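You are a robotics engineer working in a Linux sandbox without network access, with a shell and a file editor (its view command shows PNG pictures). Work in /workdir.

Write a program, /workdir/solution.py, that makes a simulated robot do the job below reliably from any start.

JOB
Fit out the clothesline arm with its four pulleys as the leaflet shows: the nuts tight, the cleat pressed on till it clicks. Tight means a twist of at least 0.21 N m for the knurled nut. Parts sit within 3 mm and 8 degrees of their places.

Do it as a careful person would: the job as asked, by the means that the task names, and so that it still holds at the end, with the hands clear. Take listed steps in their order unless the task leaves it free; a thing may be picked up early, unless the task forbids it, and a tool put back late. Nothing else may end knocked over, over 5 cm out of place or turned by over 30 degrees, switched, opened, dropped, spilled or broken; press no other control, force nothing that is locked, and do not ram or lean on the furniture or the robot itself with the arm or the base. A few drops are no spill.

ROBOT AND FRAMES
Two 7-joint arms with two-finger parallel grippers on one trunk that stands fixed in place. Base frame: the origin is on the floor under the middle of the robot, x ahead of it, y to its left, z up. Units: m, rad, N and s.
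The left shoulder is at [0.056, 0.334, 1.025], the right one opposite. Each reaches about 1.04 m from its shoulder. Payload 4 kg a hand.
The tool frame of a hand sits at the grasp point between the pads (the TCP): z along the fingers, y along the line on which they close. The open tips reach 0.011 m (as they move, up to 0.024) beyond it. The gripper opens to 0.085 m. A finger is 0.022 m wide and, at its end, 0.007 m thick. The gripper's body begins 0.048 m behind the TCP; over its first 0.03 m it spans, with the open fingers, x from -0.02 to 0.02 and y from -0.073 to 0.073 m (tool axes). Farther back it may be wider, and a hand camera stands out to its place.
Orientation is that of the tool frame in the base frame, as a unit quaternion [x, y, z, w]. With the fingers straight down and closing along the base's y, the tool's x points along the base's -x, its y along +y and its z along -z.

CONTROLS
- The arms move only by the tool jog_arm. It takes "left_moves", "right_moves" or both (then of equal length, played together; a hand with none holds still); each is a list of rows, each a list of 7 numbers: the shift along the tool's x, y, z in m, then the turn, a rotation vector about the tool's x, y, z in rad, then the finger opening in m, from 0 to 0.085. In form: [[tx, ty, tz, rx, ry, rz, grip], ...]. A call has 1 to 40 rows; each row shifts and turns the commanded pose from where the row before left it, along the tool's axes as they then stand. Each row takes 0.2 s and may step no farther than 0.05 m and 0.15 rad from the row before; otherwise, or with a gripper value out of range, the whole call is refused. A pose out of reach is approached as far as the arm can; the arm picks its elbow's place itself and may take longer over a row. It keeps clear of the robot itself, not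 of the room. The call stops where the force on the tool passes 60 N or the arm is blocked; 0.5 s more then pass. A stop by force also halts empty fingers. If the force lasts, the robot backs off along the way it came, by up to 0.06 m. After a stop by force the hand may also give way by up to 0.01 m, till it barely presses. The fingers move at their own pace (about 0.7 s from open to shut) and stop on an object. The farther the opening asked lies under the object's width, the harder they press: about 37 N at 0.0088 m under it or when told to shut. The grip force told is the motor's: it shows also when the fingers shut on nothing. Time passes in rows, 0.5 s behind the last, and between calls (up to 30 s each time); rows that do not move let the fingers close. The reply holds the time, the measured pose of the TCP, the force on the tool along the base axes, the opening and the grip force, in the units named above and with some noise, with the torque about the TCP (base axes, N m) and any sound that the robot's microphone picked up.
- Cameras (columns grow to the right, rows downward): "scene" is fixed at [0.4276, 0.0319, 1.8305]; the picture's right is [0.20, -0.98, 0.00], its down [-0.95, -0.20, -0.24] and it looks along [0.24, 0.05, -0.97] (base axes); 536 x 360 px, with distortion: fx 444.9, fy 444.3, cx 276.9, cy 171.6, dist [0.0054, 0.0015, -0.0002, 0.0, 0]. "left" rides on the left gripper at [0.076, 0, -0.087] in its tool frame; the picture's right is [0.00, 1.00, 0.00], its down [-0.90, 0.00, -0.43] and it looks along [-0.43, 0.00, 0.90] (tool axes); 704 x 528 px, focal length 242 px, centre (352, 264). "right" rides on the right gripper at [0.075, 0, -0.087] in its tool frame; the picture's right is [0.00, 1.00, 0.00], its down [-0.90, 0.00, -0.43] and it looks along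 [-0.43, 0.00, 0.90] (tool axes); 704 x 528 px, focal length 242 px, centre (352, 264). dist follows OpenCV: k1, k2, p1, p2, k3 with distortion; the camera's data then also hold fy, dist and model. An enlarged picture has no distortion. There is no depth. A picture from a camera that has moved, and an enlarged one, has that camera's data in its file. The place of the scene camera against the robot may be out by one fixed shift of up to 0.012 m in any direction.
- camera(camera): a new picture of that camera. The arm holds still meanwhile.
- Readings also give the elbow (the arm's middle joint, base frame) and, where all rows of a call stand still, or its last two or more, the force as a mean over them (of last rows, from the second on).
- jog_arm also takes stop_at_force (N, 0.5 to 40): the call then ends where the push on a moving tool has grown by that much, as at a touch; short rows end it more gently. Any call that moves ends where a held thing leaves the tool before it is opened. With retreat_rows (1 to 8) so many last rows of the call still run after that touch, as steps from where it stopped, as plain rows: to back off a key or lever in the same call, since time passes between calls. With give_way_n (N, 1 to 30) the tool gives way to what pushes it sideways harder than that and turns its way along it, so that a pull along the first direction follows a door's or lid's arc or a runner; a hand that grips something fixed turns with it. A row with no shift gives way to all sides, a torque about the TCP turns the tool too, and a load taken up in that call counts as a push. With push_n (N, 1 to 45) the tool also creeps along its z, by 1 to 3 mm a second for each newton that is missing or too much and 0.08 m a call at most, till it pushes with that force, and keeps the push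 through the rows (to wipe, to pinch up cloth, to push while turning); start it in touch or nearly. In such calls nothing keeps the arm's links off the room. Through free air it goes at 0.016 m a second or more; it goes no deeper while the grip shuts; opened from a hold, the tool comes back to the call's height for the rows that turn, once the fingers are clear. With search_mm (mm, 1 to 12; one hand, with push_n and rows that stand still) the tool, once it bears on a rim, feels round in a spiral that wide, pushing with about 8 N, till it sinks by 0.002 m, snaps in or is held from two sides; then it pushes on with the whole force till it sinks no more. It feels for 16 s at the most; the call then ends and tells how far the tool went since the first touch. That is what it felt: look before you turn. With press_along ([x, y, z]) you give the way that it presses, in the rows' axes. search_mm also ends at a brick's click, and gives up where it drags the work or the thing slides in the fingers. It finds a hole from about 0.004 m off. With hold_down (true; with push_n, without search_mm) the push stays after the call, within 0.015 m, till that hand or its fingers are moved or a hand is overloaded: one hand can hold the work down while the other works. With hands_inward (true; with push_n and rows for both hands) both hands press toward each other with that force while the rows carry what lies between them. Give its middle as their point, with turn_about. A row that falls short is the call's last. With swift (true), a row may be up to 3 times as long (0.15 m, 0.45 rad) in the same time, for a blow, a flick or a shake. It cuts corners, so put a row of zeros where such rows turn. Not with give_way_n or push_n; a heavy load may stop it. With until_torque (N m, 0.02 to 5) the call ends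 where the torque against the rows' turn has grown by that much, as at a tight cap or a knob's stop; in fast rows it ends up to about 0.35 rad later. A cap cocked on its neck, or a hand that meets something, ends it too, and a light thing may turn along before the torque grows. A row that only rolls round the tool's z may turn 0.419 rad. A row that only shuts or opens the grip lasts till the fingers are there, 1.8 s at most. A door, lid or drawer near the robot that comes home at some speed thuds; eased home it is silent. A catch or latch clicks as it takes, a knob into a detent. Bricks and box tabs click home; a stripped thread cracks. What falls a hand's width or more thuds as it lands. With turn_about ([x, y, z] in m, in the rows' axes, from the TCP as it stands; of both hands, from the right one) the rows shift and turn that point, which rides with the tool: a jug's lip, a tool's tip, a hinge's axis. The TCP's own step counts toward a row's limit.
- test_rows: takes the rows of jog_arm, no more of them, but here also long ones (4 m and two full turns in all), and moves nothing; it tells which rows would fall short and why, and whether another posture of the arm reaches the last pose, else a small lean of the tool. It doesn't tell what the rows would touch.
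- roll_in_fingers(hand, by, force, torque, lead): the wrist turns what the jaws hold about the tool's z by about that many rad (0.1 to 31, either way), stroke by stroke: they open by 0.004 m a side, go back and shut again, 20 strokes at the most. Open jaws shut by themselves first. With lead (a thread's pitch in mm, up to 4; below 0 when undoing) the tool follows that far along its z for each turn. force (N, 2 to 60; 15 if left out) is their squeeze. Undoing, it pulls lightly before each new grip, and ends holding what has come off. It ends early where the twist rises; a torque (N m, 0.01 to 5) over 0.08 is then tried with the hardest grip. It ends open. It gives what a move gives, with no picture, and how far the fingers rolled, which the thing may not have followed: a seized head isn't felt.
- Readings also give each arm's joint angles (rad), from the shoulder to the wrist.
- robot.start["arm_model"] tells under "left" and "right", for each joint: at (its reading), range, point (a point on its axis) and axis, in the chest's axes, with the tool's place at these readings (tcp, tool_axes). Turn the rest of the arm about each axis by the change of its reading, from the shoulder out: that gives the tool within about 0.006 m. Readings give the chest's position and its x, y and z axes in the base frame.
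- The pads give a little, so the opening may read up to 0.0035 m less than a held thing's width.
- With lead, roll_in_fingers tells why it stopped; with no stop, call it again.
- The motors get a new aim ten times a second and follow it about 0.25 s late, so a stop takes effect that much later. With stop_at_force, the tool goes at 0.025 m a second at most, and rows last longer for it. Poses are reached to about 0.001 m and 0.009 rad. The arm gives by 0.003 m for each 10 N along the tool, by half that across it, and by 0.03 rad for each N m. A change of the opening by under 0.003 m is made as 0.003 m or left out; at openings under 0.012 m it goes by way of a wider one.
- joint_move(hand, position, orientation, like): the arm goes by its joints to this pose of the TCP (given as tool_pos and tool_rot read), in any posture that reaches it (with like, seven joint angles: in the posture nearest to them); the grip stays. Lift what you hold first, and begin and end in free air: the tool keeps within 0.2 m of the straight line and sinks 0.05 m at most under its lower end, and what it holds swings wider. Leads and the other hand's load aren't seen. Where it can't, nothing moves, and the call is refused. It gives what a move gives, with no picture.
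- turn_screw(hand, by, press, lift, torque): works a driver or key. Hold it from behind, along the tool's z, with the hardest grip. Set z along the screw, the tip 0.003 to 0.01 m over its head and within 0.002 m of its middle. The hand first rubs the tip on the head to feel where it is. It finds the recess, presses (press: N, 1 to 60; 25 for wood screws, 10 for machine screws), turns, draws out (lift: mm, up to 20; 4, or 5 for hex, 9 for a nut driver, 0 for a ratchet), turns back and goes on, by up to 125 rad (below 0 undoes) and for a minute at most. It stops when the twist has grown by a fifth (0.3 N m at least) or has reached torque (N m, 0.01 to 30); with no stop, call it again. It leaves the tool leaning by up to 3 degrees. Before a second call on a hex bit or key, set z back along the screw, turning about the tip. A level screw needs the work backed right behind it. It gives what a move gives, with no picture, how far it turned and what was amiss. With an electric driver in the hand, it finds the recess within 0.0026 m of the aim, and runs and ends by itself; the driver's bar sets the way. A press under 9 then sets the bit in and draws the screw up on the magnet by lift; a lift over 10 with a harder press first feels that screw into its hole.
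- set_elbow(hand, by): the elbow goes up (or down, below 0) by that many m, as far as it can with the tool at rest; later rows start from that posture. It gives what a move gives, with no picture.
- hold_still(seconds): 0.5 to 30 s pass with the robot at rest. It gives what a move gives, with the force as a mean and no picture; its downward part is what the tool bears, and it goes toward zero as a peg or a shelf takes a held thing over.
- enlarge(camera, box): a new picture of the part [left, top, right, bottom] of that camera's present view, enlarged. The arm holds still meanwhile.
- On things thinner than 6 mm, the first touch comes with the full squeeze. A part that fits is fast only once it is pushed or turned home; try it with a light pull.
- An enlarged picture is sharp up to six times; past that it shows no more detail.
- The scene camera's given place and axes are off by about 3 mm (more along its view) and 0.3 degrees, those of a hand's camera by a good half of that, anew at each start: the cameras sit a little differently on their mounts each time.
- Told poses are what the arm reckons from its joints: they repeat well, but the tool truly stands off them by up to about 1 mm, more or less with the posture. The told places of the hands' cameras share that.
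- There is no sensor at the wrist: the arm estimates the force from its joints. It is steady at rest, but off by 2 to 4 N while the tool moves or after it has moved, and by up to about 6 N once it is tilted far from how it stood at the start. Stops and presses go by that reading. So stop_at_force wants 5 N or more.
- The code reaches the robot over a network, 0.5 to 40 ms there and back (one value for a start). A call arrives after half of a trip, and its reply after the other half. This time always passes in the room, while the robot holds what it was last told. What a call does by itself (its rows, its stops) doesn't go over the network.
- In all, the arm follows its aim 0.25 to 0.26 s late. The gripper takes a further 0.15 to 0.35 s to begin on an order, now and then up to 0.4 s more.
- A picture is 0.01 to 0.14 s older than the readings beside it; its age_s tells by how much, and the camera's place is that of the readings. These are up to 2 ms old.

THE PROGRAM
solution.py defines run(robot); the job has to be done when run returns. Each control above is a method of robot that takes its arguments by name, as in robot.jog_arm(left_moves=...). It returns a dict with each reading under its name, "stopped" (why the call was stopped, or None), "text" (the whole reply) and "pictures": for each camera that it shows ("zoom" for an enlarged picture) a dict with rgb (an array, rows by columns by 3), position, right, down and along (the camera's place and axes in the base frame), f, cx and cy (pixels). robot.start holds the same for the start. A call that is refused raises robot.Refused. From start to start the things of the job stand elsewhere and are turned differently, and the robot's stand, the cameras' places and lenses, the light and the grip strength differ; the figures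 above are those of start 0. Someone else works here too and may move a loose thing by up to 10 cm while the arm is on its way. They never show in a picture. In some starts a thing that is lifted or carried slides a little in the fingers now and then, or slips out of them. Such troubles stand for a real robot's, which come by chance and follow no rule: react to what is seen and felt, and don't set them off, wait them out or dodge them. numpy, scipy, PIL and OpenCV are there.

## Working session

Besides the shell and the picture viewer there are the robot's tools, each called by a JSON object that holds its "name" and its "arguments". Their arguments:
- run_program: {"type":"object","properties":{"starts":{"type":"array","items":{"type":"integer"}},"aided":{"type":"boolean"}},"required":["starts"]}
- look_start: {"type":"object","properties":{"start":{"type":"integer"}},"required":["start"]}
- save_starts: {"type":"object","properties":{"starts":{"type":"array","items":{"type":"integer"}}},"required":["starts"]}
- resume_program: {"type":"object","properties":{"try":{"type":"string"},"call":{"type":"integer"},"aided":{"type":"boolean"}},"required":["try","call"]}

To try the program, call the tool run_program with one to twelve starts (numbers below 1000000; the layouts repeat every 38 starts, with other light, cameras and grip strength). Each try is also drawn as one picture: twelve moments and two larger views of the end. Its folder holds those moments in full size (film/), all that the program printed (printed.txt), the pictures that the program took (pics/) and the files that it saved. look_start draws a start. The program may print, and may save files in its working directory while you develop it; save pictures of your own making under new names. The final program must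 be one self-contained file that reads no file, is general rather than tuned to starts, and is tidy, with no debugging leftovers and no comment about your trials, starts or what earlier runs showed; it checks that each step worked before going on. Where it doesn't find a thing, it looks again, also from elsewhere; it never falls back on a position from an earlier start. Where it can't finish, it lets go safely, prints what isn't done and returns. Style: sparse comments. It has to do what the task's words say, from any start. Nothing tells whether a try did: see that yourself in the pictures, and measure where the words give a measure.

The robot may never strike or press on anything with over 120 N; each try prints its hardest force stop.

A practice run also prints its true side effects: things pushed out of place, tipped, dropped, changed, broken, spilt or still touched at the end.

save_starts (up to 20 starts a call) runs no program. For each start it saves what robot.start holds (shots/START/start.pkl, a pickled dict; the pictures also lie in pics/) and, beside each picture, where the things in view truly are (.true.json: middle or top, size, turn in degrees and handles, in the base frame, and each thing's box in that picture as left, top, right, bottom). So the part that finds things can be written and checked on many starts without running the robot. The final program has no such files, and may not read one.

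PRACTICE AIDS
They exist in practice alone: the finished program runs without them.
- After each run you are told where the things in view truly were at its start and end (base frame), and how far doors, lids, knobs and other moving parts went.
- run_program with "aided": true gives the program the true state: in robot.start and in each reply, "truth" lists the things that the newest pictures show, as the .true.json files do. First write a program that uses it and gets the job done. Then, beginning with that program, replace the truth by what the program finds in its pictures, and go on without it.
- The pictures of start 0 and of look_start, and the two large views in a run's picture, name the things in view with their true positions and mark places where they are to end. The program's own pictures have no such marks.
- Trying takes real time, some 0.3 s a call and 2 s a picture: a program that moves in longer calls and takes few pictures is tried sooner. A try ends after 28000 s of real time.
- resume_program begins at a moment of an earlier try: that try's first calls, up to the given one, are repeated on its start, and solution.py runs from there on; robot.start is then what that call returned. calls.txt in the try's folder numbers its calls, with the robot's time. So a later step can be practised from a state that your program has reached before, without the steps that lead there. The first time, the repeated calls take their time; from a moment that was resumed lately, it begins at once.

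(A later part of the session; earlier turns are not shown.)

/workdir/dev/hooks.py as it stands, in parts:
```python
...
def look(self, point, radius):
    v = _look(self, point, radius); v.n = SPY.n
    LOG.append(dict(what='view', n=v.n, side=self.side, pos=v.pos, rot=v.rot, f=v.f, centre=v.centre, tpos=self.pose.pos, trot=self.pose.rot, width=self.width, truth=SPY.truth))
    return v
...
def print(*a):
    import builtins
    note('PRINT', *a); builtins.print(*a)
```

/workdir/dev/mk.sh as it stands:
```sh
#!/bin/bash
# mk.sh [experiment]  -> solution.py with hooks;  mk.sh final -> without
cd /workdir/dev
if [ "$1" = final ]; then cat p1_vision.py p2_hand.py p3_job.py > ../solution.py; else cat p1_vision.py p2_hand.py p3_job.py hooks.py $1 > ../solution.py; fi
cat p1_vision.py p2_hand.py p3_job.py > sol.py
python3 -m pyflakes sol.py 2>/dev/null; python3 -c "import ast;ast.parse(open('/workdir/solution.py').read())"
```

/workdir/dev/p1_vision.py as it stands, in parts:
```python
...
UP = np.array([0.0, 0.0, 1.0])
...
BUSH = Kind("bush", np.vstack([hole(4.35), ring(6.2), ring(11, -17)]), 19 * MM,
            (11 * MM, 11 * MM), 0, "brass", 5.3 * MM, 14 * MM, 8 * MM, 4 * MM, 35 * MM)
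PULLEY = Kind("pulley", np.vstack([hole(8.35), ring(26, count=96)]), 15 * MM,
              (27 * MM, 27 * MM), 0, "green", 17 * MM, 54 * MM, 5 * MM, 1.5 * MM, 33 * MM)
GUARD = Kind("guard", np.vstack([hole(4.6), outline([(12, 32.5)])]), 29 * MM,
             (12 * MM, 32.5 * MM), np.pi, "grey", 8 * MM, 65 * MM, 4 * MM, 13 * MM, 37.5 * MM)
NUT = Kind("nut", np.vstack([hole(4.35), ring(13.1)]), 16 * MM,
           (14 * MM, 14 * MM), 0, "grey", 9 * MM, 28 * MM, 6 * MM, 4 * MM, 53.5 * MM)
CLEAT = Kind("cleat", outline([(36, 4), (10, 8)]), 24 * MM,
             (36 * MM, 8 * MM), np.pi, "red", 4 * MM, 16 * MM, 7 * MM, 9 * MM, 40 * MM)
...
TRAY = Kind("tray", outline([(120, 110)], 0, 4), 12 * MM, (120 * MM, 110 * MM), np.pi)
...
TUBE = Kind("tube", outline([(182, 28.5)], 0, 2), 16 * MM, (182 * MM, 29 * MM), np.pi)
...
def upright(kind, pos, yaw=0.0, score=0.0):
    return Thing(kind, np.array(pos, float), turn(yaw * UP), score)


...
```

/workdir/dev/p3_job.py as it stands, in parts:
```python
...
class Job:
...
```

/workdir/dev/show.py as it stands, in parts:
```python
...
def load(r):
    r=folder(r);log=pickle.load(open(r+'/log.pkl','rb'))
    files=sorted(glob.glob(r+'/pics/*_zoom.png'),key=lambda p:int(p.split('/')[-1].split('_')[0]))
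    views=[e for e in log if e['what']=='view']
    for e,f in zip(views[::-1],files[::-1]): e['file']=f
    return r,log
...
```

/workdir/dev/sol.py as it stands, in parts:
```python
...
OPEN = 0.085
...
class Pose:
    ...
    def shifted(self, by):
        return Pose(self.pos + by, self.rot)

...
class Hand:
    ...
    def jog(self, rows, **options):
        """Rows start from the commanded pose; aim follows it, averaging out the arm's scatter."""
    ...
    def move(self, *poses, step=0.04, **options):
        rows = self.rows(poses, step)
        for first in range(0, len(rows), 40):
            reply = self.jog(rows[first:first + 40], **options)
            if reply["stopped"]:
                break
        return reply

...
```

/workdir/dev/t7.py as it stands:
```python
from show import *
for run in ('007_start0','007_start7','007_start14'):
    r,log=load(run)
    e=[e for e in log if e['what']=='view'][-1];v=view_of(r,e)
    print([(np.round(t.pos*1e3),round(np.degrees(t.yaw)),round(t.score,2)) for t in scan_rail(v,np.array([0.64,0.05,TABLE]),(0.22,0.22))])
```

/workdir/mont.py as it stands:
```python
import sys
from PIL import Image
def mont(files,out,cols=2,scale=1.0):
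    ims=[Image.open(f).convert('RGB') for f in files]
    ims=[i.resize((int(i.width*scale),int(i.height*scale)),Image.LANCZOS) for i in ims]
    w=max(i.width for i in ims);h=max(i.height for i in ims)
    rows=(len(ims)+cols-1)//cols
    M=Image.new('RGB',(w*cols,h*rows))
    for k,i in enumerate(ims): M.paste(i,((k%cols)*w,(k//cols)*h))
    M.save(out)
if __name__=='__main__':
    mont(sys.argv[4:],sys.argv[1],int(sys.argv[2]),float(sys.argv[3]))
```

```bash
cd /workdir; awk '/^FIT/{c++} c==1||c==5' runs/009_start7/notes.txt | cut -c1-230; grep -n "CAL\|rail" runs/009_start7/notes.txt
```

```text
FIT [44] bush 0
TAKE [44] left bush [485. 442. 763.] yaw 0.0 tilt 0.0 s0.79 lean 0.00 cross False take 0.25 put -0.23 cost 1.8
  #45 jog_ l n10 t68.5 p[416.8 425.4 832.2] w30.4 F[ 0.9  2.9 -1.2] T[-0.33  0.09 -0.07] q6 0.61 q7 0.01   
    @46 fit bush [484.67 443.02 763.08] yaw 0.0 tilt 0.0 s0.99 d[0.17 0.02 0.08] from s0.76
  #47 jog_ l n3 t69.6 p[485.3 442.8 794.3] w30.4 F[-2.2  1.6 -1.4] T[-0.13 -0.22  0.03] q6 0.63 q7 0.01   
  #48 jog_ l n5 t71.9 p[485.3 442.4 772.8] w30.4 F[-0.2  2.8 -0.4] T[-0.32 -0.08 -0.04] q6 0.56 q7 -0.00 {'stop_at_force': 8}  
  #49 jog_ l n1 t73.2 p[485.3 442.3 772.8] w13.7 F[-0.3  2.8 -0.2] T[-0.33 -0.09 -0.02] q6 0.56 q7 -0.00   
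    @50 fit bush [484.58 442.29 763.12] yaw -0.0 tilt 0.0 s0.98 d[-0.3   0.07  0.13] from s0.79
    @50 fit bush [484.54 442.29 763.08] yaw 0.0 tilt 0.3 s0.98 d[-0.04 -0.01 -0.05] from s0.98
  -> bush [-0.74 -0.14  9.67] yaw 14.5 tilt 0.3 s0.98 [3.11 0.4  0.01]
MOUNT [50] left bush [484.67 443.02 763.  ] yaw 0.0 tilt 0.0 s0.79 lean 0.00 cross False take 0.25 put -0.23 cost 1.8 bush [-0.74 -0.14  9.67] yaw 14.5 tilt 0.3 s0.98 0
  #51 jog_ l n12 t76.1 p[506.1 229.7 836.3] w13.7 F[-0.2  1.7 -1.5] T[-0.13  0.03 -0.09] q6 0.77 q7 -0.08   
    @52 fit stud [578.69 213.31 787.  ] yaw -80.1 tilt 0.0 s0.95 d[ 0.09 -0.06  0.  ] from s0.64
CHECK_HOLD [52]  bush [-0.74 -0.14  9.67] yaw 14.5 tilt 0.3 s0.98
    @53 fit bush [505.46 230.   826.62] yaw -27.6 tilt 0.2 s1.00 d[-0.    0.   -0.01] from s0.98
    @53 fit bush [505.44 230.01 826.59] yaw -27.6 tilt 0.4 s1.00 d[-0.02  0.01 -0.03] from s1.00
  -> bush [-0.75 -0.14  9.68] yaw 14.5 tilt 0.3 s1.00 [3.11 0.4  0.01]
  #54 jog_ l n4 t77.5 p[579.3 212.7 819.8] w13.7 F[ 0.3  0.9 -0.5] T[-0.01  0.05  0.04] q6 0.87 q7 -0.09   
  #55 jog_ l n19 t82.2 p[579.4 213.6 786.8] w13.7 F[-0.7  2.2  0.5] T[-0.18 -0.02  0.02] q6 0.80 q7 -0.09 {'stop_at_force': 6} stopped in row 19 (left hand): the force on the tool changed by as much as was asked; the commanded pos
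PRINT bush 0 gap [0.06 0.62 2.12] entry 31.00000000000003
  #56 jog_ l n1 t83.6 p[579.6 213.5 786.7] w19.6 F[-0.8  2.1 -0.5] T[-0.19 -0.08 -0.02] q6 0.81 q7 -0.09   
  #57 jog_ l n3 t84.7 p[580.1 213.3 832.8] w19.6 F[-0.1  0.9 -1.7] T[0.1  0.11 0.05] q6 0.91 q7 -0.08   
    @58 fit bush [578.75 213.89 776.61] yaw -80.1 tilt 0.0 s0.74 d[ 0.56 -0.42  1.61] from s0.51
FIT [100] pulley 0
TAKE [100] left pulley [560. 371. 759.] yaw 0.0 tilt 0.0 s0.80 lean 0.00 cross False take 0.07 put -0.23 cost 1.2
  #101 jog_ l n11 t146.4 p[491.3 366.  833.6] w64.0 F[ 0.1  0.7 -1.5] T[-0.03  0.07 -0.06] q6 0.71 q7 -0.02   
    @102 fit pulley [559.97 371.08 759.13] yaw 0.0 tilt 0.0 s0.90 d[0.47 0.08 0.13] from s0.74
  #103 jog_ l n4 t147.9 p[560.6 371.3 783.5] w64.0 F[-0.8  1.4 -1. ] T[-0.08 -0.07 -0.1 ] q6 0.73 q7 -0.02   
  #104 jog_ l n4 t149.2 p[560.5 371.6 765.6] w64.0 F[0.8 3.1 0.1] T[-0.26  0.09 -0.02] q6 0.69 q7 -0.02 {'stop_at_force': 8}  
  #105 jog_ l n1 t151.0 p[560.6 371.6 766. ] w54.0 F[0.8 3.  0.1] T[-0.27  0.08 -0.03] q6 0.69 q7 -0.02   
    @106 fit pulley [559.55 371.65 758.96] yaw -0.0 tilt 0.0 s0.88 d[-0.39  0.1  -0.04] from s0.80
    @106 fit pulley [559.66 371.68 759.15] yaw 0.0 tilt 0.5 s0.89 d[0.12 0.02 0.19] from s0.88
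  -> pulley [-1.07 -0.13  7.03] yaw 4.2 tilt 0.2 s0.88 [3.14 0.12 0.01]
MOUNT [106] left pulley [559.97 371.08 759.  ] yaw 0.0 tilt 0.0 s0.80 lean 0.00 cross False take 0.07 put -0.23 cost 1.2 pulley [-1.07 -0.13  7.03] yaw 4.2 tilt 0.2 s0.88 0
  #107 jog_ l n10 t153.6 p[506.7 230.2 830.3] w54.0 F[-0.1  1.5 -1.1] T[-0.15 -0.07  0.06] q6 0.76 q7 -0.08   
    @108 fit stud [578.9  213.39 787.  ] yaw -80.1 tilt 0.0 s0.97 d[-0.    0.09  0.  ] from s0.79
CHECK_HOLD [108]  pulley [-1.07 -0.13  7.03] yaw 4.2 tilt 0.2 s0.88
    @109 fit pulley [505.67 230.61 823.25] yaw -17.2 tilt 0.3 s0.96 d[-0.02  0.02 -0.02] from s0.88
    @109 fit pulley [505.77 230.6  823.39] yaw -17.2 tilt 0.1 s0.97 d[ 0.1  -0.01  0.14] from s0.96
  -> pulley [-1.09 -0.14  7.05] yaw 4.2 tilt 0.2 s0.96 [-3.14 -0.12 -0.01]
  #110 jog_ l n4 t155.0 p[579.5 212.9 812.7] w54.0 F[ 0.5  2.1 -2.4] T[-0.24  0.09 -0.04] q6 0.86 q7 -0.07   
  #111 jog_ l n18 t157.7 p[580.2 212.5 796.5] w54.0 F[0.3 3.1 0.5] T[-0.41  0.06  0.  ] q6 0.83 q7 -0.07 {'stop_at_force': 6} stopped in row 11 (left hand): the force on the tool changed by as much as was asked; the commanded pose
PRINT pulley 0 gap [ 0.29 -0.51 16.45] entry 29.000000000000025
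  #112 jog_ l n1 t158.8 p[580.3 212.4 796.5] w59.7 F[0.5 3.  0.3] T[-0.42  0.07 -0.03] q6 0.83 q7 -0.07   
  #113 jog_ l n2 t159.9 p[579.9 212.7 833.3] w59.7 F[ 0.   0.7 -0.1] T[ 0.01  0.08 -0.16] q6 0.91 q7 -0.06   
    @114 fit pulley [570.44 214.73 771.84] yaw -80.1 tilt 0.0 s0.27 d[-0.46  0.34 -1.16] from s0.30
19:CAL right True [-1.04 -0.17  2.08] [-1.41  6.62  2.12]
41:CAL left True [-1.31 -0.01  1.15] [ 2.18  3.11 -1.49]
51:  rail tube [579.1  213.12 756.  ] yaw -80.1 tilt 0.0 s0.00
```

View /workdir/runs/009_start7/film.png

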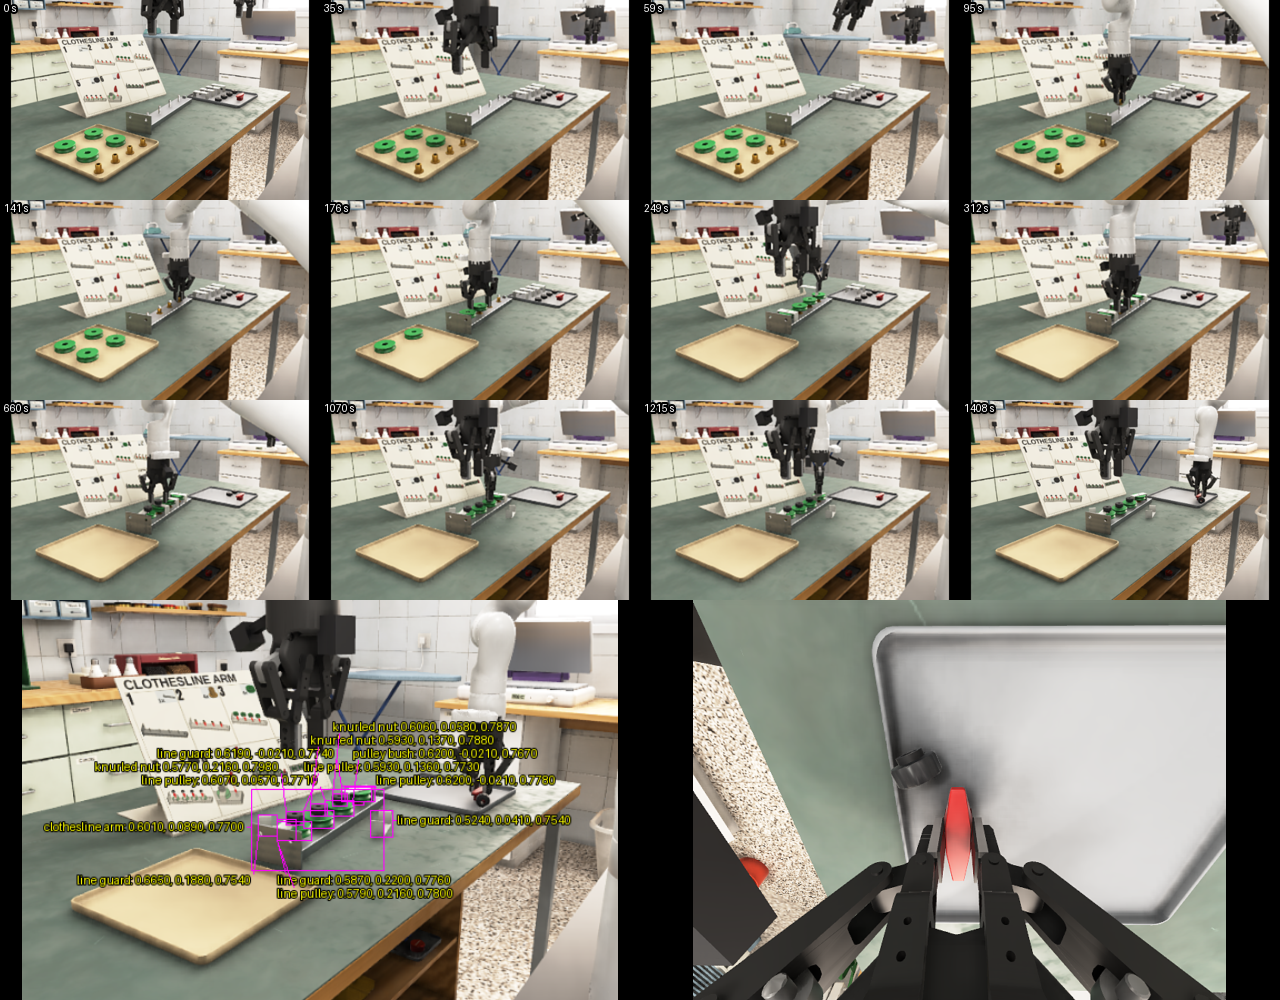

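```bash
cd /workdir/dev; grep -n "^FIT" ../runs/009_start7/notes.txt | tr '\n' ' '; python3 show.py 009_start7 5 0.55 50 52 53 58 106 108 109 114 128 142 156-178; ls ../runs/002_start0/pics ../runs/003_start0/pics | tr '\n' ' '; grep "#111" ../runs/009_start7/notes.txt
```

```text
52:FIT [44] bush 0 75:FIT [58] bush 1 98:FIT [72] bush 2 121:FIT [86] bush 3 144:FIT [100] pulley 0 167:FIT [114] pulley 1 190:FIT [128] pulley 2 213:FIT [142] pulley 3 236:FIT [156] guard 0 259:FIT [170] guard 1 283:FIT [185] guard 2 306:FIT [199] guard 3 329:FIT [213] nut 0 357:FIT [232] nut 1 406:FIT [263] nut 2 434:FIT [282] nut 3 461:FIT [300] cleat 4 ../runs/002_start0/pics: 000_left.json 000_left.png 000_right.json 000_right.png 000_scene.json 000_scene.png 001_zoom.json 001_zoom.png 002_zoom.json 002_zoom.png 003_zoom.json 003_zoom.png 004_zoom.json 004_zoom.png 005_zoom.json 005_zoom.png 006_zoom.json 006_zoom.png 007_zoom.json 007_zoom.png 008_zoom.json 008_zoom.png  ../runs/003_start0/pics: 000_left.json 000_left.png 000_right.json 000_right.png 000_scene.json 000_scene.png 002_left.json 002_left.png 003_zoom.json 003_zoom.png 004_left.json 004_left.png 005_zoom.json 005_zoom.png 008_left.json 008_left.png 009_zoom.json 009_zoom.png 011_left.json 011_left.png 012_zoom.json 012_zoom.png 016_left.json 016_left.png 017_zoom.json 017_zoom.png 019_left.json 019_left.png 020_zoom.json 020_zoom.png 024_right.json 024_right.png 025_zoom.json 025_zoom.png 026_right.json 026_right.png 027_zoom.json 027_zoom.png 029_right.json 029_right.png 030_zoom.json 030_zoom.png 033_right.json 033_right.png 034_zoom.json 034_zoom.png 036_right.json 036_right.png 037_zoom.json 037_zoom.png 040_right.json 040_right.png 041_zoom.json 041_zoom.png   #111 jog_ l n18 t157.7 p[580.2 212.5 796.5] w54.0 F[0.3 3.1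 0.5] T[-0.41  0.06  0.  ] q6 0.83 q7 -0.07 {'stop_at_force': 6} stopped in row 11 (left hand): the force on the tool changed by as much as was asked; the commanded pose now lies on the row's line, as far along as the tool got ["stopped in row 11 (left hand): the force on the tool changed by as much as was asked; the commanded pose now lies on the row's line, as far along as the tool got"]
```

View /tmp/a.png

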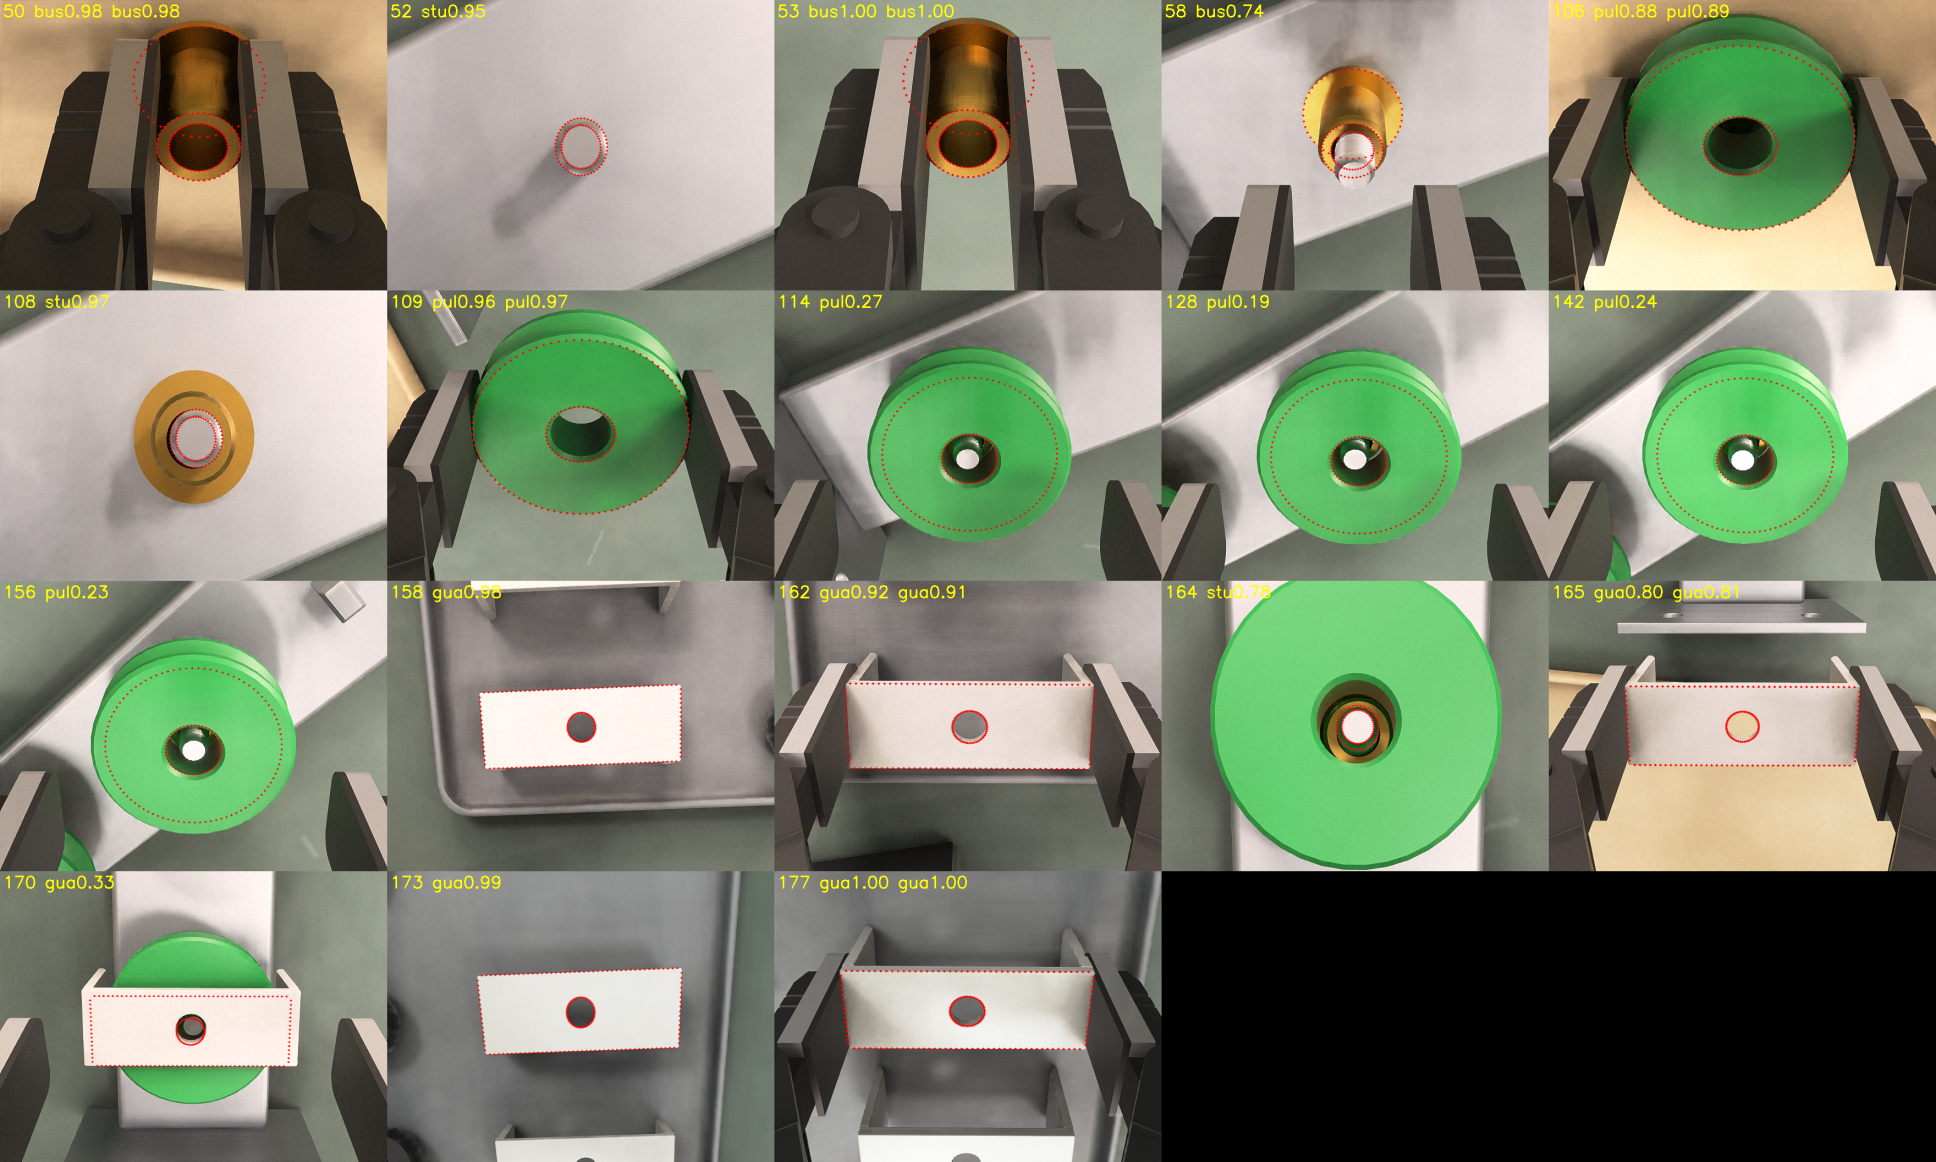

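```bash
cd /workdir/dev; cat >> hooks.py <<'E'
def restore(robot, st):
    K = {k.name: k for k in (BUSH, PULLEY, GUARD, NUT, CLEAT, TRAY, TUBE)}
    T = lambda t: upright(K[t[0]], t[1], t[2])
    robot.start = dict(robot.start)
    robot.start['pictures'] = {s: dict(c[2], rgb=np.zeros((528, 704, 3), np.uint8)) for s, c in zip(('left', 'right'), st['cams'])}
    job = Job(robot)
    job.rail = T(st['rail']); job.trays = [T(t) for t in st['trays']]; job.loose = [T(t) for t in st['loose']]
    job.fitted = [(K[k], p) for k, p in st['fitted']]
    for h, c in zip(job.hands, st['cams']):
        h.lens, h.lens_axes = np.array(c[0]), np.array(c[1]); h.grip = min(OPEN, h.width)
    return job
E
cat > state.py <<'E'
# state.py run n  -> prints STATE literal of the last state logged at or before call n
import sys,pickle,glob
r=sorted(glob.glob(f'/workdir/runs/*{sys.argv[1]}*'))[-1]
S=[e for e in pickle.load(open(r+'/log.pkl','rb')) if e['what']=='state' and e['n']<=int(sys.argv[2])][-1]
print('STATE =',repr(S['state']).replace('np.float64','float'))
E
python3 state.py 009_start7 110 > st.py; cat > x3.py <<'E'
def exp(robot):
    job = restore(robot, STATE); h = job.left; h.grip = 0
    for i in range(3):
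        h.move(h.aim.shifted(-0.005 * UP))
    for i in range(16):
        h.move(h.aim.shifted(-0.0015 * UP), step=0.001)
        r = h.jog([[0, 0, 0, 0, 0, 0, 0]] * 2)
        if h.force[2] > 35: break
    h.look(h.pose.pos, 0.04)
DEV = exp
E
./mk.sh "st.py x3.py"; python3 ../mont.py /tmp/a.png 4 0.7 ../runs/002_start0/pics/00[1-8]_zoom.png
```

```text
(no output)
```

View /tmp/a.png

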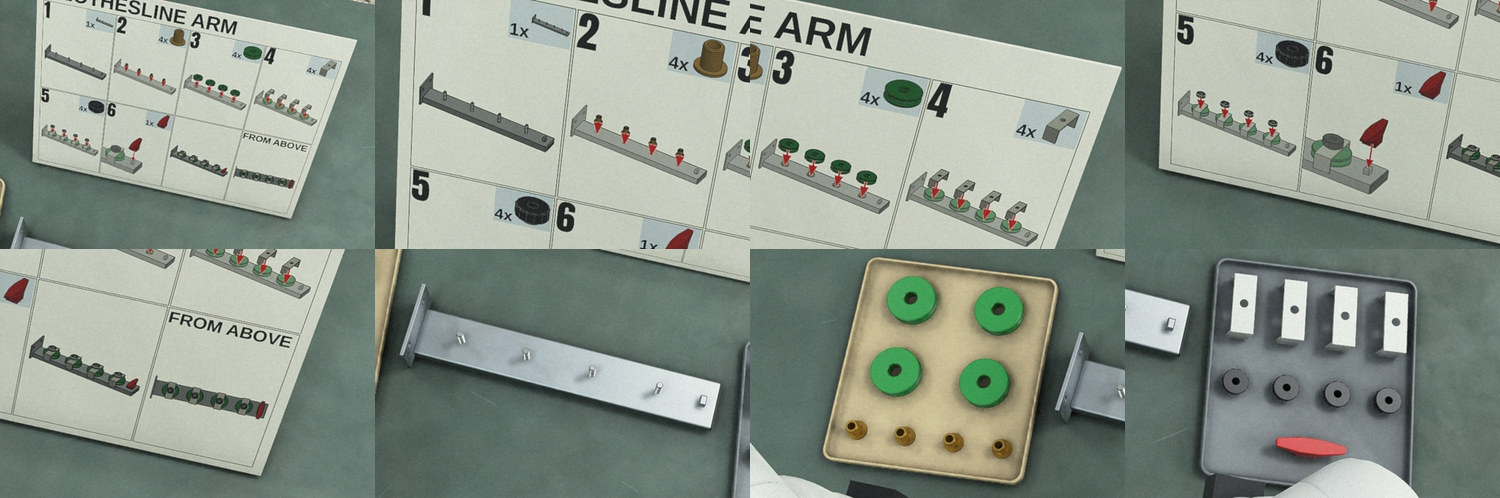

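{"name": "resume_program", "arguments": {"try": "runs/009_start7", "call": 110}}

```text
start 7: the program ran to its end; ended at 187 s after 36 calls; force stops 0; side effects: pa pulley3 is still touched; picture: runs/010_start7/film.png
truly, at the start (base frame, m): clothesline arm middle [0.601, 0.088, 0.77], turned -80.0 degrees; pulley bush middle [0.48, 0.497, 0.753], turned -86.0 degrees; line pulley middle [0.638, 0.477, 0.751], turned -86.0 degrees; line guard middle [0.6, -0.159, 0.758], turned -90.0 degrees; pulley bush middle [0.484, 0.443, 0.753], turned -86.0 degrees; line pulley middle [0.645, 0.378, 0.751], turned -86.0 degrees; line guard middle [0.6, -0.213, 0.758], turned -90.0 degrees; pulley bush middle [0.488, 0.389, 0.753], turned -86.0 degrees; line pulley middle [0.552, 0.471, 0.751], turned -86.0 degrees; line guard middle [0.6, -0.267, 0.758], turned -90.0 degrees; pulley bush middle [0.492, 0.336, 0.753], turned -86.0 degrees; line pulley middle [0.559, 0.371, 0.751], turned -86.0 degrees; line guard middle [0.6, -0.321, 0.758], turned -90.0 degrees; knurled nut middle [0.517, -0.159, 0.752], turned -90.0 degrees; knurled nut middle [0.517, -0.213, 0.752], turned -90.0 degrees; knurled nut middle [0.517, -0.267, 0.752], turned -90.0 degrees
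truly, at the end (base frame, m): clothesline arm middle [0.601, 0.088, 0.77], turned -80.0 degrees; pulley bush middle [0.607, 0.057, 0.767], turned 136.0 degrees; line pulley middle [0.638, 0.477, 0.751], turned -86.0 degrees; line guard middle [0.6, -0.159, 0.758], turned -90.0 degrees; pulley bush middle [0.579, 0.214, 0.767], turned -115.0 degrees; line pulley middle [0.645, 0.378, 0.751], turned -86.0 degrees; line guard middle [0.6, -0.213, 0.758], turned -90.0 degrees; pulley bush middle [0.593, 0.135, 0.767], turned -114.0 degrees; line pulley middle [0.552, 0.471, 0.751], turned -86.0 degrees; line guard middle [0.6, -0.267, 0.758], turned -90.0 degrees; pulley bush middle [0.621, -0.022, 0.767], turned -48.0 degrees; line pulley middle [0.58, 0.213, 0.769], turned -103.0 degrees; line guard middle [0.6, -0.321, 0.758], turned -90.0 degrees; knurled nut middle [0.517, -0.159, 0.752], turned -90.0 degrees; knurled nut middle [0.517, -0.213, 0.752], turned -90.0 degrees; knurled nut middle [0.517, -0.267, 0.752], turned -90.0 degrees
```

```bash
cd /workdir; awk 'NR<=3 || NR%2==1' runs/010_start7/notes.txt | cut -c1-130; awk '/^FIT/{c++} c==13||c==17' runs/009_start7/notes.txt | grep -E "roll|jog_|FIT|TAKE" | cut -c1-520 | sed 's/\[".*//' ; grep roll runs/009_start7/notes.txt | head -3 | sed 's/.*\[["'"'"']//'
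```

```text
  #1 jog_ l n1 t155.7 p[579.8 212.7 807.6] w54.0 F[1.1 2.4 0. ] T[-0.33  0.07 -0.06] q6 0.85 q7 -0.07   
  #2 jog_ l n1 t156.4 p[579.6 212.5 802.5] w54.0 F[ 0.8 -0.1  0.1] T[ 0.08  0.02 -0.11] q6 0.84 q7 -0.07   
  #3 jog_ l n1 t157.1 p[580.  212.5 797.5] w54.0 F[ 1.2  1.6 -0.5] T[-0.23  0.12 -0.05] q6 0.83 q7 -0.07   
  #5 jog_ l n2 t159.7 p[579.8 212.6 797.1] w54.0 F[1.5 2.5 3.8] T[-0.21  0.11 -0.03] q6 0.83 q7 -0.07   
  #7 jog_ l n2 t161.5 p[579.8 212.5 797.1] w54.0 F[1.  2.7 5.4] T[-0.19  0.12 -0.03] q6 0.83 q7 -0.07   
  #9 jog_ l n2 t163.3 p[580.  212.7 795.5] w54.0 F[0.3 3.1 4.6] T[-0.25  0.01  0.  ] q6 0.82 q7 -0.07   
  #11 jog_ l n2 t165.1 p[579.9 212.5 794.8] w54.0 F[-1.5  2.6  7.4] T[-0.25  0.1  -0.02] q6 0.82 q7 -0.07   
  #13 jog_ l n2 t166.9 p[579.9 212.5 794.5] w54.0 F[-0.5  3.   7.4] T[-0.33  0.01  0.01] q6 0.81 q7 -0.07   
  #15 jog_ l n2 t168.7 p[580.2 212.5 793.6] w54.0 F[-0.8  2.3  7.7] T[-0.2  -0.04 -0.02] q6 0.81 q7 -0.07   
  #17 jog_ l n2 t170.5 p[580.4 212.4 792.8] w54.0 F[-1.2  2.6  9.6] T[-0.19  0.03 -0.03] q6 0.81 q7 -0.07   
  #19 jog_ l n2 t172.3 p[580.4 212.4 792.8] w54.0 F[-1.8  2.7 11.3] T[-0.2   0.03 -0.03] q6 0.81 q7 -0.07   
  #21 jog_ l n2 t174.2 p[580.5 212.4 792.3] w54.0 F[-2.2  2.9 12.6] T[-0.2   0.06 -0.01] q6 0.81 q7 -0.07   
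  #23 jog_ l n2 t176.0 p[580.5 212.5 790.6] w54.0 F[-2.1  2.7 13.1] T[-0.18  0.05  0.05] q6 0.81 q7 -0.07   
  #25 jog_ l n2 t177.8 p[580.5 212.4 789.5] w54.0 F[-2.3  2.6 13.6] T[-0.12  0.05  0.03] q6 0.81 q7 -0.07   
  #27 jog_ l n2 t179.6 p[580.6 212.3 789.2] w54.0 F[-2.7  2.9 15.2] T[-0.1   0.08  0.01] q6 0.81 q7 -0.07   
  #29 jog_ l n2 t181.4 p[580.7 212.4 788. ] w54.0 F[-3.6  3.7 16.1] T[-0.19  0.    0.  ] q6 0.80 q7 -0.07   
  #31 jog_ l n2 t183.2 p[580.8 212.3 786.5] w54.0 F[-3.8  3.  15.8] T[-0.03 -0.04  0.03] q6 0.80 q7 -0.07   
  #33 jog_ l n2 t185.1 p[580.7 212.2 785.1] w54.0 F[-3.2  2.6 16.4] T[0.03 0.03 0.08] q6 0.80 q7 -0.07   
  #35 jog_ l n2 t186.9 p[580.9 212.2 783.9] w54.0 F[-3.3  1.6 16.9] T[0.11 0.06 0.06] q6 0.79 q7 -0.07   
FIT [213] nut 0
TAKE [213] left nut [ 517. -160.  760.] yaw 0.0 tilt 0.0 s0.69 lean 0.00 cross False take -1.52 put -0.22 cost 0.1
  #214 jog_ r n16 t300.4 p[ 400.7 -400.5  981.9] w71.2 F[-1.6  2.2 -0.2] T[-0.64 -0.1   0.08] q6 1.09 q7 0.01   
  #215 jog_ l n14 t303.7 p[514.2 -90.1 832.9] w40.5 F[-1.   1.1 -1.5] T[-0.12 -0.13 -0.05] q6 1.18 q7 0.55   
  #217 jog_ l n4 t305.1 p[ 518.4 -160.7  791.9] w40.5 F[-1.1  2.1  0.5] T[-0.34 -0.2   0.05] q6 1.24 q7 0.52   
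  #218 jog_ l n4 t306.4 p[ 517.3 -160.1  772.3] w40.5 F[-0.9  3.1 -2. ] T[-0.34 -0.14  0.05] q6 1.20 q7 0.52 {'stop_at_force': 8}  
  #219 jog_ l n1 t307.7 p[ 517.3 -160.1  772.5] w27.9 F[-1.1  2.3 -1.3] T[-0.23 -0.21  0.07] q6 1.20 q7 0.52   
  #221 jog_ l n18 t311.8 p[506.4 231.1 836.6] w27.9 F[ 1.2  0.5 -1.6] T[-0.07  0.2   0.06] q6 0.78 q7 -0.11   
  #224 jog_ l n5 t313.5 p[580.2 213.  819.3] w27.9 F[-1.8  1.5 -0.9] T[-0.12 -0.18 -0.02] q6 0.89 q7 -0.11   
  #225 jog_ l n8 t314.9 p[580.7 212.5 819.2] w27.9 F[-2.   1.9 -0.6] T[-0.19 -0.23 -0.1 ] q6 0.89 q7 -0.11 {'stop_at_force': 6} stopped in row 4 (left hand): the force on the tool changed by as much as was asked; the commanded pose now lies on the row's line, as far along as the tool got 
  #226 roll l n0 t378.1 p[579.4 213.3 819.8] w41.6 F[ 1.3  2.2 -0.3] T[-0.12  0.18 -0.03] q6 1.09 q7 2.91 {'by': 31, 'lead': 1.25, 'torque': 0.3}  ['fingers rolled: 16.057', 'strokes: 6']
  #227 roll l n0 t438.7 p[580.  216.3 820. ] w41.6 F[-1.2  0.1 -1.9] T[ 0.1  -0.11  0.07] q6 1.08 q7 2.92 {'by': 31, 'lead': 1.25, 'torque': 0.3}  ['fingers rolled: 12.566', 'strokes: 5']
  #228 roll l n0 t498.2 p[578.1 213.6 820. ] w41.6 F[-0.8  1.5 -1.3] T[-0.05 -0.19  0.1 ] q6 1.07 q7 2.92 {'by': 31, 'lead': 1.25, 'torque': 0.3}  ['fingers rolled: 12.566', 'strokes: 5']
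  #229 roll l n0 t557.7 p[578.8 212.1 820. ] w41.6 F[ 1.   0.7 -2.2] T[0.03 0.19 0.  ] q6 1.09 q7 2.92 {'by': 31, 'lead': 1.25, 'torque': 0.3}  ['fingers rolled: 12.566', 'strokes: 5']
  #230 jog_ l n1 t558.8 p[578.5 212.4 819. ] w33.6 F[-0.4  0.  -1.7] T[ 0.12 -0.02  0.  ] q6 1.09 q7 2.92   
  #231 jog_ l n1 t559.5 p[578.3 212.9 832.9] w33.6 F[-0.1  2.4 -2.5] T[-0.21 -0.07 -0.13] q6 1.11 q7 2.94   
FIT [300] cleat 4
TAKE [300] right cleat [ 457. -241.  768.] yaw 92.0 tilt 0.0 s0.71 lean 0.00 cross False take 1.61 put 0.17 cost 2.4
  #301 jog_ r n35 t1403.5 p[ 460.2 -310.6  834.5] w30.0 F[-0.2  0.2 -0.3] T[-0.33 -0.04 -0.03] q6 0.72 q7 1.13   
  #303 jog_ r n3 t1404.8 p[ 457.  -239.   805.6] w30.0 F[-3.3  0.3  0. ] T[-0.32 -0.38 -0.09] q6 0.66 q7 0.91   
  #304 jog_ r n6 t1406.5 p[ 456.7 -239.6  777.4] w30.0 F[-1.6 -1.1  1.9] T[ 0.19 -0.34  0.03] q6 0.58 q7 0.87 {'stop_at_force': 8}  
  #305 jog_ r n1 t1407.8 p[ 456.8 -239.6  777.6] w18.8 F[-1.2 -0.2  1. ] T[-0.07 -0.2  -0.05] q6 0.58 q7 0.88   
fingers rolled: 16.057', 'strokes: 6']
fingers rolled: 12.566', 'strokes: 5']
fingers rolled: 12.566', 'strokes: 5']
```

```bash
cd /workdir; awk '/^FIT/{c++} c>=14&&c<=16' runs/009_start7/notes.txt | grep -E "roll|FIT|stop_at_force': 6|PRINT" | cut -c1-420 | sed 's/stopped in row.*//'; ls -la --time-style=full-iso runs/009_start7 runs/010_start7 | grep -v film; ls -la --time-style=full-iso solution.py dev/t7.py dev/x3.py; awk '/^FIT/{c++} c>=9&&c<=12' runs/009_start7/notes.txt | grep -E "TAKE|PRINT|fit guard" | cut -c1-170
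```

```text
FIT [232] nut 1
  #256 jog_ l n8 t596.6 p[594.6 134.6 818.7] w27.2 F[-1.3  2.  -0.3] T[-0.21 -0.14 -0.01] q6 0.98 q7 -0.15 {'stop_at_force': 6} 
PRINT nut 1 gap [ 0.15 -0.28 12.51] entry 9.500000000000064
  #257 roll l n0 t660.3 p[594.5 138.  818.7] w41.2 F[-0.8  1.9 -0.1] T[-0.17 -0.16  0.05] q6 1.12 q7 2.81 {'by': 31, 'lead': 1.25, 'torque': 0.3}  ['fingers rolled: 15.882', 'strokes: 6']
  #258 roll l n0 t719.7 p[595.8 135.6 819.3] w41.2 F[ 1.3  2.6 -1.2] T[-0.22  0.17 -0.12] q6 1.13 q7 2.83 {'by': 31, 'lead': 1.25, 'torque': 0.3}  ['fingers rolled: 12.566', 'strokes: 5']
  #259 roll l n0 t792.2 p[594.7 136.6 817.2] w41.2 F[-0.5  1.   1.7] T[-0.12 -0.14 -0.08] q6 1.14 q7 2.84 {'by': 31, 'lead': 1.25, 'torque': 0.3}  ['fingers rolled: 15.708', 'strokes: 6']
  #260 roll l n0 t851.3 p[594.5 136.5 815.8] w41.2 F[-0.7  2.9  0.2] T[-0.37 -0.14 -0.02] q6 1.14 q7 2.83 {'by': 31, 'lead': 1.25, 'torque': 0.3}  ['fingers rolled: 12.566', 'strokes: 5']
FIT [263] nut 2
  #275 jog_ r n8 t873.8 p[609.4  59.4 819. ] w27.6 F[-1.8 -0.1  1.4] T[-0.43 -0.29  0.06] q6 1.32 q7 -0.21 {'stop_at_force': 6} 
PRINT nut 2 gap [ 0.03  0.57 13.28] entry 9.500000000000064
  #276 roll r n0 t936.5 p[609.6  60.3 817.8] w41.2 F[-1.8  0.6  0.7] T[-0.38 -0.32 -0.09] q6 1.28 q7 -2.64 {'by': 31, 'lead': 1.25, 'torque': 0.3}  ['fingers rolled: 15.359', 'strokes: 6']
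  #277 roll r n0 t1010.3 p[607.8  57.7 813.9] w41.2 F[-1.2  1.3  0. ] T[-0.33 -0.15 -0.03] q6 1.28 q7 -2.77 {'by': 31, 'lead': 1.25, 'torque': 0.3}  ['fingers rolled: 15.882', 'strokes: 6']
  #278 roll r n0 t1070.5 p[606.9  58.4 812.8] w41.2 F[-1.6  0.9  0.4] T[-0.39 -0.35  0.08] q6 1.25 q7 -2.77 {'by': 31, 'lead': 1.25, 'torque': 0.3}  ['fingers rolled: 12.566', 'strokes: 5']
  #279 roll r n0 t1133.7 p[606.7  58.2 810.1] w41.2 F[-0.9  0.   1.4] T[-0.12 -0.14 -0.04] q6 1.26 q7 -2.78 {'by': 31, 'lead': 1.25, 'torque': 0.3}  ['fingers rolled: 12.566', 'strokes: 5']
FIT [282] nut 3
  #293 jog_ r n8 t1152.0 p[622.  -19.5 816.7] w27.6 F[-2.   0.7  0.8] T[-0.4  -0.54 -0.05] q6 1.17 q7 -0.10 {'stop_at_force': 6} 
PRINT nut 3 gap [ 0.13  0.97 11.24] entry 9.500000000000064
  #294 roll r n0 t1214.6 p[620.4 -20.8 816.9] w41.2 F[1.3 0.9 2.3] T[-0.27 -0.01 -0.07] q6 1.20 q7 -2.72 {'by': 31, 'lead': 1.25, 'torque': 0.3}  ['fingers rolled: 15.533', 'strokes: 6']
  #295 roll r n0 t1274.0 p[618.9 -21.3 816.2] w41.2 F[-0.9  1.8 -0.5] T[-0.25 -0.24 -0.2 ] q6 1.22 q7 -2.88 {'by': 31, 'lead': 1.25, 'torque': 0.3}  ['fingers rolled: 12.741', 'strokes: 5']
  #296 roll r n0 t1334.1 p[617.2 -21.  816.6] w41.2 F[-1.1  2.2  0.7] T[-0.46 -0.15 -0.07] q6 1.23 q7 -2.88 {'by': 31, 'lead': 1.25, 'torque': 0.3}  ['fingers rolled: 12.566', 'strokes: 5']
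  #297 roll r n0 t1394.1 p[617.1 -20.9 817.7] w41.2 F[-1.  -0.1 -0.2] T[-0.3  -0.11 -0.11] q6 1.22 q7 -2.89 {'by': 31, 'lead': 1.25, 'torque': 0.3}  ['fingers rolled: 12.566', 'strokes: 5']
runs/009_start7:
total 1868
drwxr-xr-x  4 agent agent    4096 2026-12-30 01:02:15.796727978 +0000 .
drwxr-xr-x 24 agent agent    4096 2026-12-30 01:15:26.068765758 +0000 ..
-rw-r--r--  1 agent agent    6079 1970-01-01 00:00:00.000000000 +0000 calls.txt
-rw-r--r--  1 agent agent  106944 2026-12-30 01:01:16.511327617 +0000 log.pkl
-rw-r--r--  1 agent agent   55122 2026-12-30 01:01:16.509553404 +0000 notes.txt
drwxr-xr-x  2 agent agent   12288 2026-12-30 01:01:12.432425389 +0000 pics
-rw-r--r--  1 agent agent    1485 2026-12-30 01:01:16.504725143 +0000 printed.txt
-rw-r--r--  1 agent agent   44141 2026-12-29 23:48:10.337568199 +0000 solution.py

runs/010_start7:
total 1840
drwxr-xr-x  4 agent agent    4096 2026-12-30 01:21:03.828781905 +0000 .
drwxr-xr-x 24 agent agent    4096 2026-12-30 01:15:26.068765758 +0000 ..
-rw-r--r--  1 agent agent    2742 1970-01-01 00:00:00.000000000 +0000 calls.txt
-rw-r--r--  1 agent agent     595 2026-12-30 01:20:16.737710384 +0000 log.pkl
-rw-r--r--  1 agent agent    3789 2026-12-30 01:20:16.737349064 +0000 notes.txt
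drwxr-xr-x  2 agent agent    4096 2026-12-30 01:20:16.693912269 +0000 pics
-rw-r--r--  1 agent agent       0 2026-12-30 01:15:26.500765779 +0000 printed.txt
-rw-r--r--  1 agent agent   46743 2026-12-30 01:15:26.074747423 +0000 solution.py
-rw-r--r-- 1 agent agent   295 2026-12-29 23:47:40.380699969 +0000 dev/t7.py
-rw-r--r-- 1 agent agent   340 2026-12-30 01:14:24.428762811 +0000 dev/x3.py
-rw-r--r-- 1 agent agent 46743 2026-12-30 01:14:24.435660804 +0000 solution.py
TAKE [156] left guard [ 600. -160.  773.] yaw 88.0 tilt 0.0 s0.82 lean 0.25 cross False take -1.61 put -1.40 cost 1.9
    @158 fit guard [ 599.87 -159.77  773.47] yaw 90.1 tilt 0.0 s0.98 d[-0.13  0.23  0.47] from s0.89
    @162 fit guard [ 599.65 -159.83  773.51] yaw 89.9 tilt 0.0 s0.92 d[ 0.16 -0.05  0.51] from s0.82
    @162 fit guard [ 599.65 -159.78  773.39] yaw 89.8 tilt 0.3 s0.91 d[-0.    0.05 -0.13] from s0.92
    @165 fit guard [565.53 287.97 835.91] yaw 99.8 tilt 0.3 s0.80 d[-0.18  0.8  -1.4 ] from s0.92
    @165 fit guard [565.51 288.01 835.94] yaw 99.8 tilt 1.0 s0.81 d[-0.01  0.04  0.02] from s0.80
PRINT guard 0 gap [ 1.01  0.55 12.52] entry 38.50000000000009
    @170 fit guard [579.11 218.38 778.53] yaw -79.9 tilt 0.0 s0.33 d[-0.12  0.04  1.03] from s0.44
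TAKE [170] right guard [ 600. -214.  773.] yaw 88.0 tilt 0.0 s0.83 lean 0.10 cross False take 1.54 put 1.74 cost 1.6
    @173 fit guard [ 599.92 -212.72  772.9 ] yaw 90.2 tilt 0.0 s0.99 d[-0.08 -0.22 -0.1 ] from s0.90
    @177 fit guard [ 599.67 -211.57  772.65] yaw 89.9 tilt 0.0 s1.00 d[-0.45  1.15 -0.35] from s0.83
    @177 fit guard [ 599.68 -211.84  772.24] yaw 90.3 tilt 0.8 s1.00 d[ 0.01 -0.27 -0.42] from s1.00
    @180 fit guard [606.14  61.45 837.46] yaw 99.8 tilt 0.2 s0.93 d[-0.02 -0.01  0.  ] from s1.00
    @180 fit guard [606.19  61.25 837.14] yaw 100.1 tilt 0.6 s0.94 d[ 0.05 -0.2  -0.32] from s0.93
PRINT guard 1 gap [ 0.71  0.42 13.06] entry 38.50000000000009
    @185 fit guard [593.31 130.87 778.13] yaw -80.0 tilt 0.0 s0.40 d[-0.11  0.25  0.63] from s0.49
TAKE [185] right guard [ 600. -268.  773.] yaw 88.0 tilt 0.0 s0.83 lean 0.00 cross False take 1.54 put 1.74 cost 0.7
    @187 fit guard [ 599.94 -266.49  773.12] yaw 90.2 tilt 0.0 s0.95 d[-0.06  0.01  0.12] from s0.93
    @191 fit guard [ 599.88 -266.74  772.36] yaw 89.8 tilt 0.0 s0.99 d[-0.42 -0.25 -0.64] from s0.83
    @191 fit guard [ 599.91 -266.91  772.16] yaw 89.8 tilt 0.2 s0.99 d[ 0.03 -0.17 -0.2 ] from s0.99
    @194 fit guard [620.15 -17.04 837.01] yaw 99.7 tilt 0.1 s0.96 d[-0.04 -0.03  0.05] from s0.99
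    @194 fit guard [620.23 -17.2  836.81] yaw 99.7 tilt 0.4 s0.96 d[ 0.08 -0.16 -0.2 ] from s0.96
PRINT guard 2 gap [ 0.12 -0.01 15.41] entry 38.50000000000009
    @199 fit guard [608.62  50.42 778.83] yaw -78.3 tilt 0.0 s0.40 d[-0.02  0.55  1.33] from s0.42
TAKE [199] right guard [ 600. -322.  773.] yaw 88.0 tilt 0.0 s0.83 lean 0.00 cross False take 1.54 put 1.74 cost 0.8
    @201 fit guard [ 599.97 -320.51  773.  ] yaw 90.2 tilt 0.0 s0.95 d[-0.03 -0.01  0.  ] from s0.92
    @205 fit guard [ 600.02 -320.61  772.77] yaw 90.0 tilt 0.0 s1.00 d[-0.48 -0.1  -0.23] from s0.83
    @205 fit guard [ 600.06 -321.    772.31] yaw 90.2 tilt 0.6 s1.00 d[ 0.04 -0.39 -0.45] from s1.00
    @208 fit guard [634.03 -95.77 836.82] yaw 99.8 tilt 0.2 s0.98 d[ 0.03 -0.19 -0.14] from s1.00
    @208 fit guard [634.07 -95.88 836.68] yaw 99.8 tilt 0.2 s0.97 d[ 0.05 -0.11 -0.14] from s0.98
PRINT guard 3 gap [ 0.19  0.46 12.43] entry 38.50000000000009
    @213 fit guard [623.5  -27.95 777.16] yaw -79.7 tilt 0.0 s0.42 d[-0.34 -0.12 -0.34] from s0.44
```

```bash
cd /workdir; for d in runs/006* runs/007* runs/008*; do echo $d $(stat -c %y $d/solution.py | cut -c12-19) $(stat -c %y $d/log.pkl | cut -c12-19) $(stat -c %y $d/film.png | cut -c12-19); done; ls -l --time-style=full-iso runs/009_start7/pics/*.png | awk '{print substr($7,1,8), $9}' | sed 's/runs.*pics.//' | awk 'NR%4==0' | tr '\n' ' '
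```

```text
runs/006_start1 23:13:43 23:13:59 00:00:00
runs/006_start10 23:13:07 23:13:22 00:00:00
runs/006_start11 23:13:43 23:13:58 00:00:00
runs/006_start14 23:13:08 23:13:22 00:00:00
runs/006_start15 23:13:44 23:13:59 00:00:00
runs/006_start17 23:14:21 23:14:33 00:00:00
runs/006_start18 23:14:23 23:14:36 00:00:00
runs/006_start19 23:13:06 23:13:21 00:00:00
runs/006_start3 23:14:23 23:14:36 00:00:00
runs/006_start6 23:13:45 23:14:02 00:00:00
runs/006_start7 23:14:23 23:14:35 00:00:00
runs/006_start9 23:13:07 23:13:22 00:00:00
runs/007_start0 23:25:17 23:26:51 00:00:00
runs/007_start14 23:25:17 23:26:51 00:00:00
runs/007_start7 23:25:17 23:26:51 00:00:00
runs/008_start0 23:39:57 23:40:58 00:00:00
00:00:00 005_zoom.png 00:00:00 015_zoom.png 00:00:00 024_zoom.png 00:00:00 035_zoom.png 00:00:00 045_zoom.png 00:00:00 055_zoom.png 00:00:00 065_zoom.png 00:00:00 081_zoom.png 00:00:00 096_zoom.png 00:00:00 108_zoom.png 00:00:00 122_zoom.png 00:00:00 132_zoom.png 00:00:00 147_zoom.png 00:00:00 160_zoom.png 00:00:00 171_zoom.png 00:00:00 185_zoom.png 00:00:00 195_zoom.png 00:00:00 211_zoom.png 00:00:00 224_zoom.png 00:00:00 235_zoom.png 00:00:00 248_zoom.png 00:00:00 259_zoom.png 00:00:00 281_zoom.png 00:00:00 295_zoom.png 00:00:00 317_zoom.png 00:00:00 337_zoom.png 00:00:00 353_zoom.png 
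```

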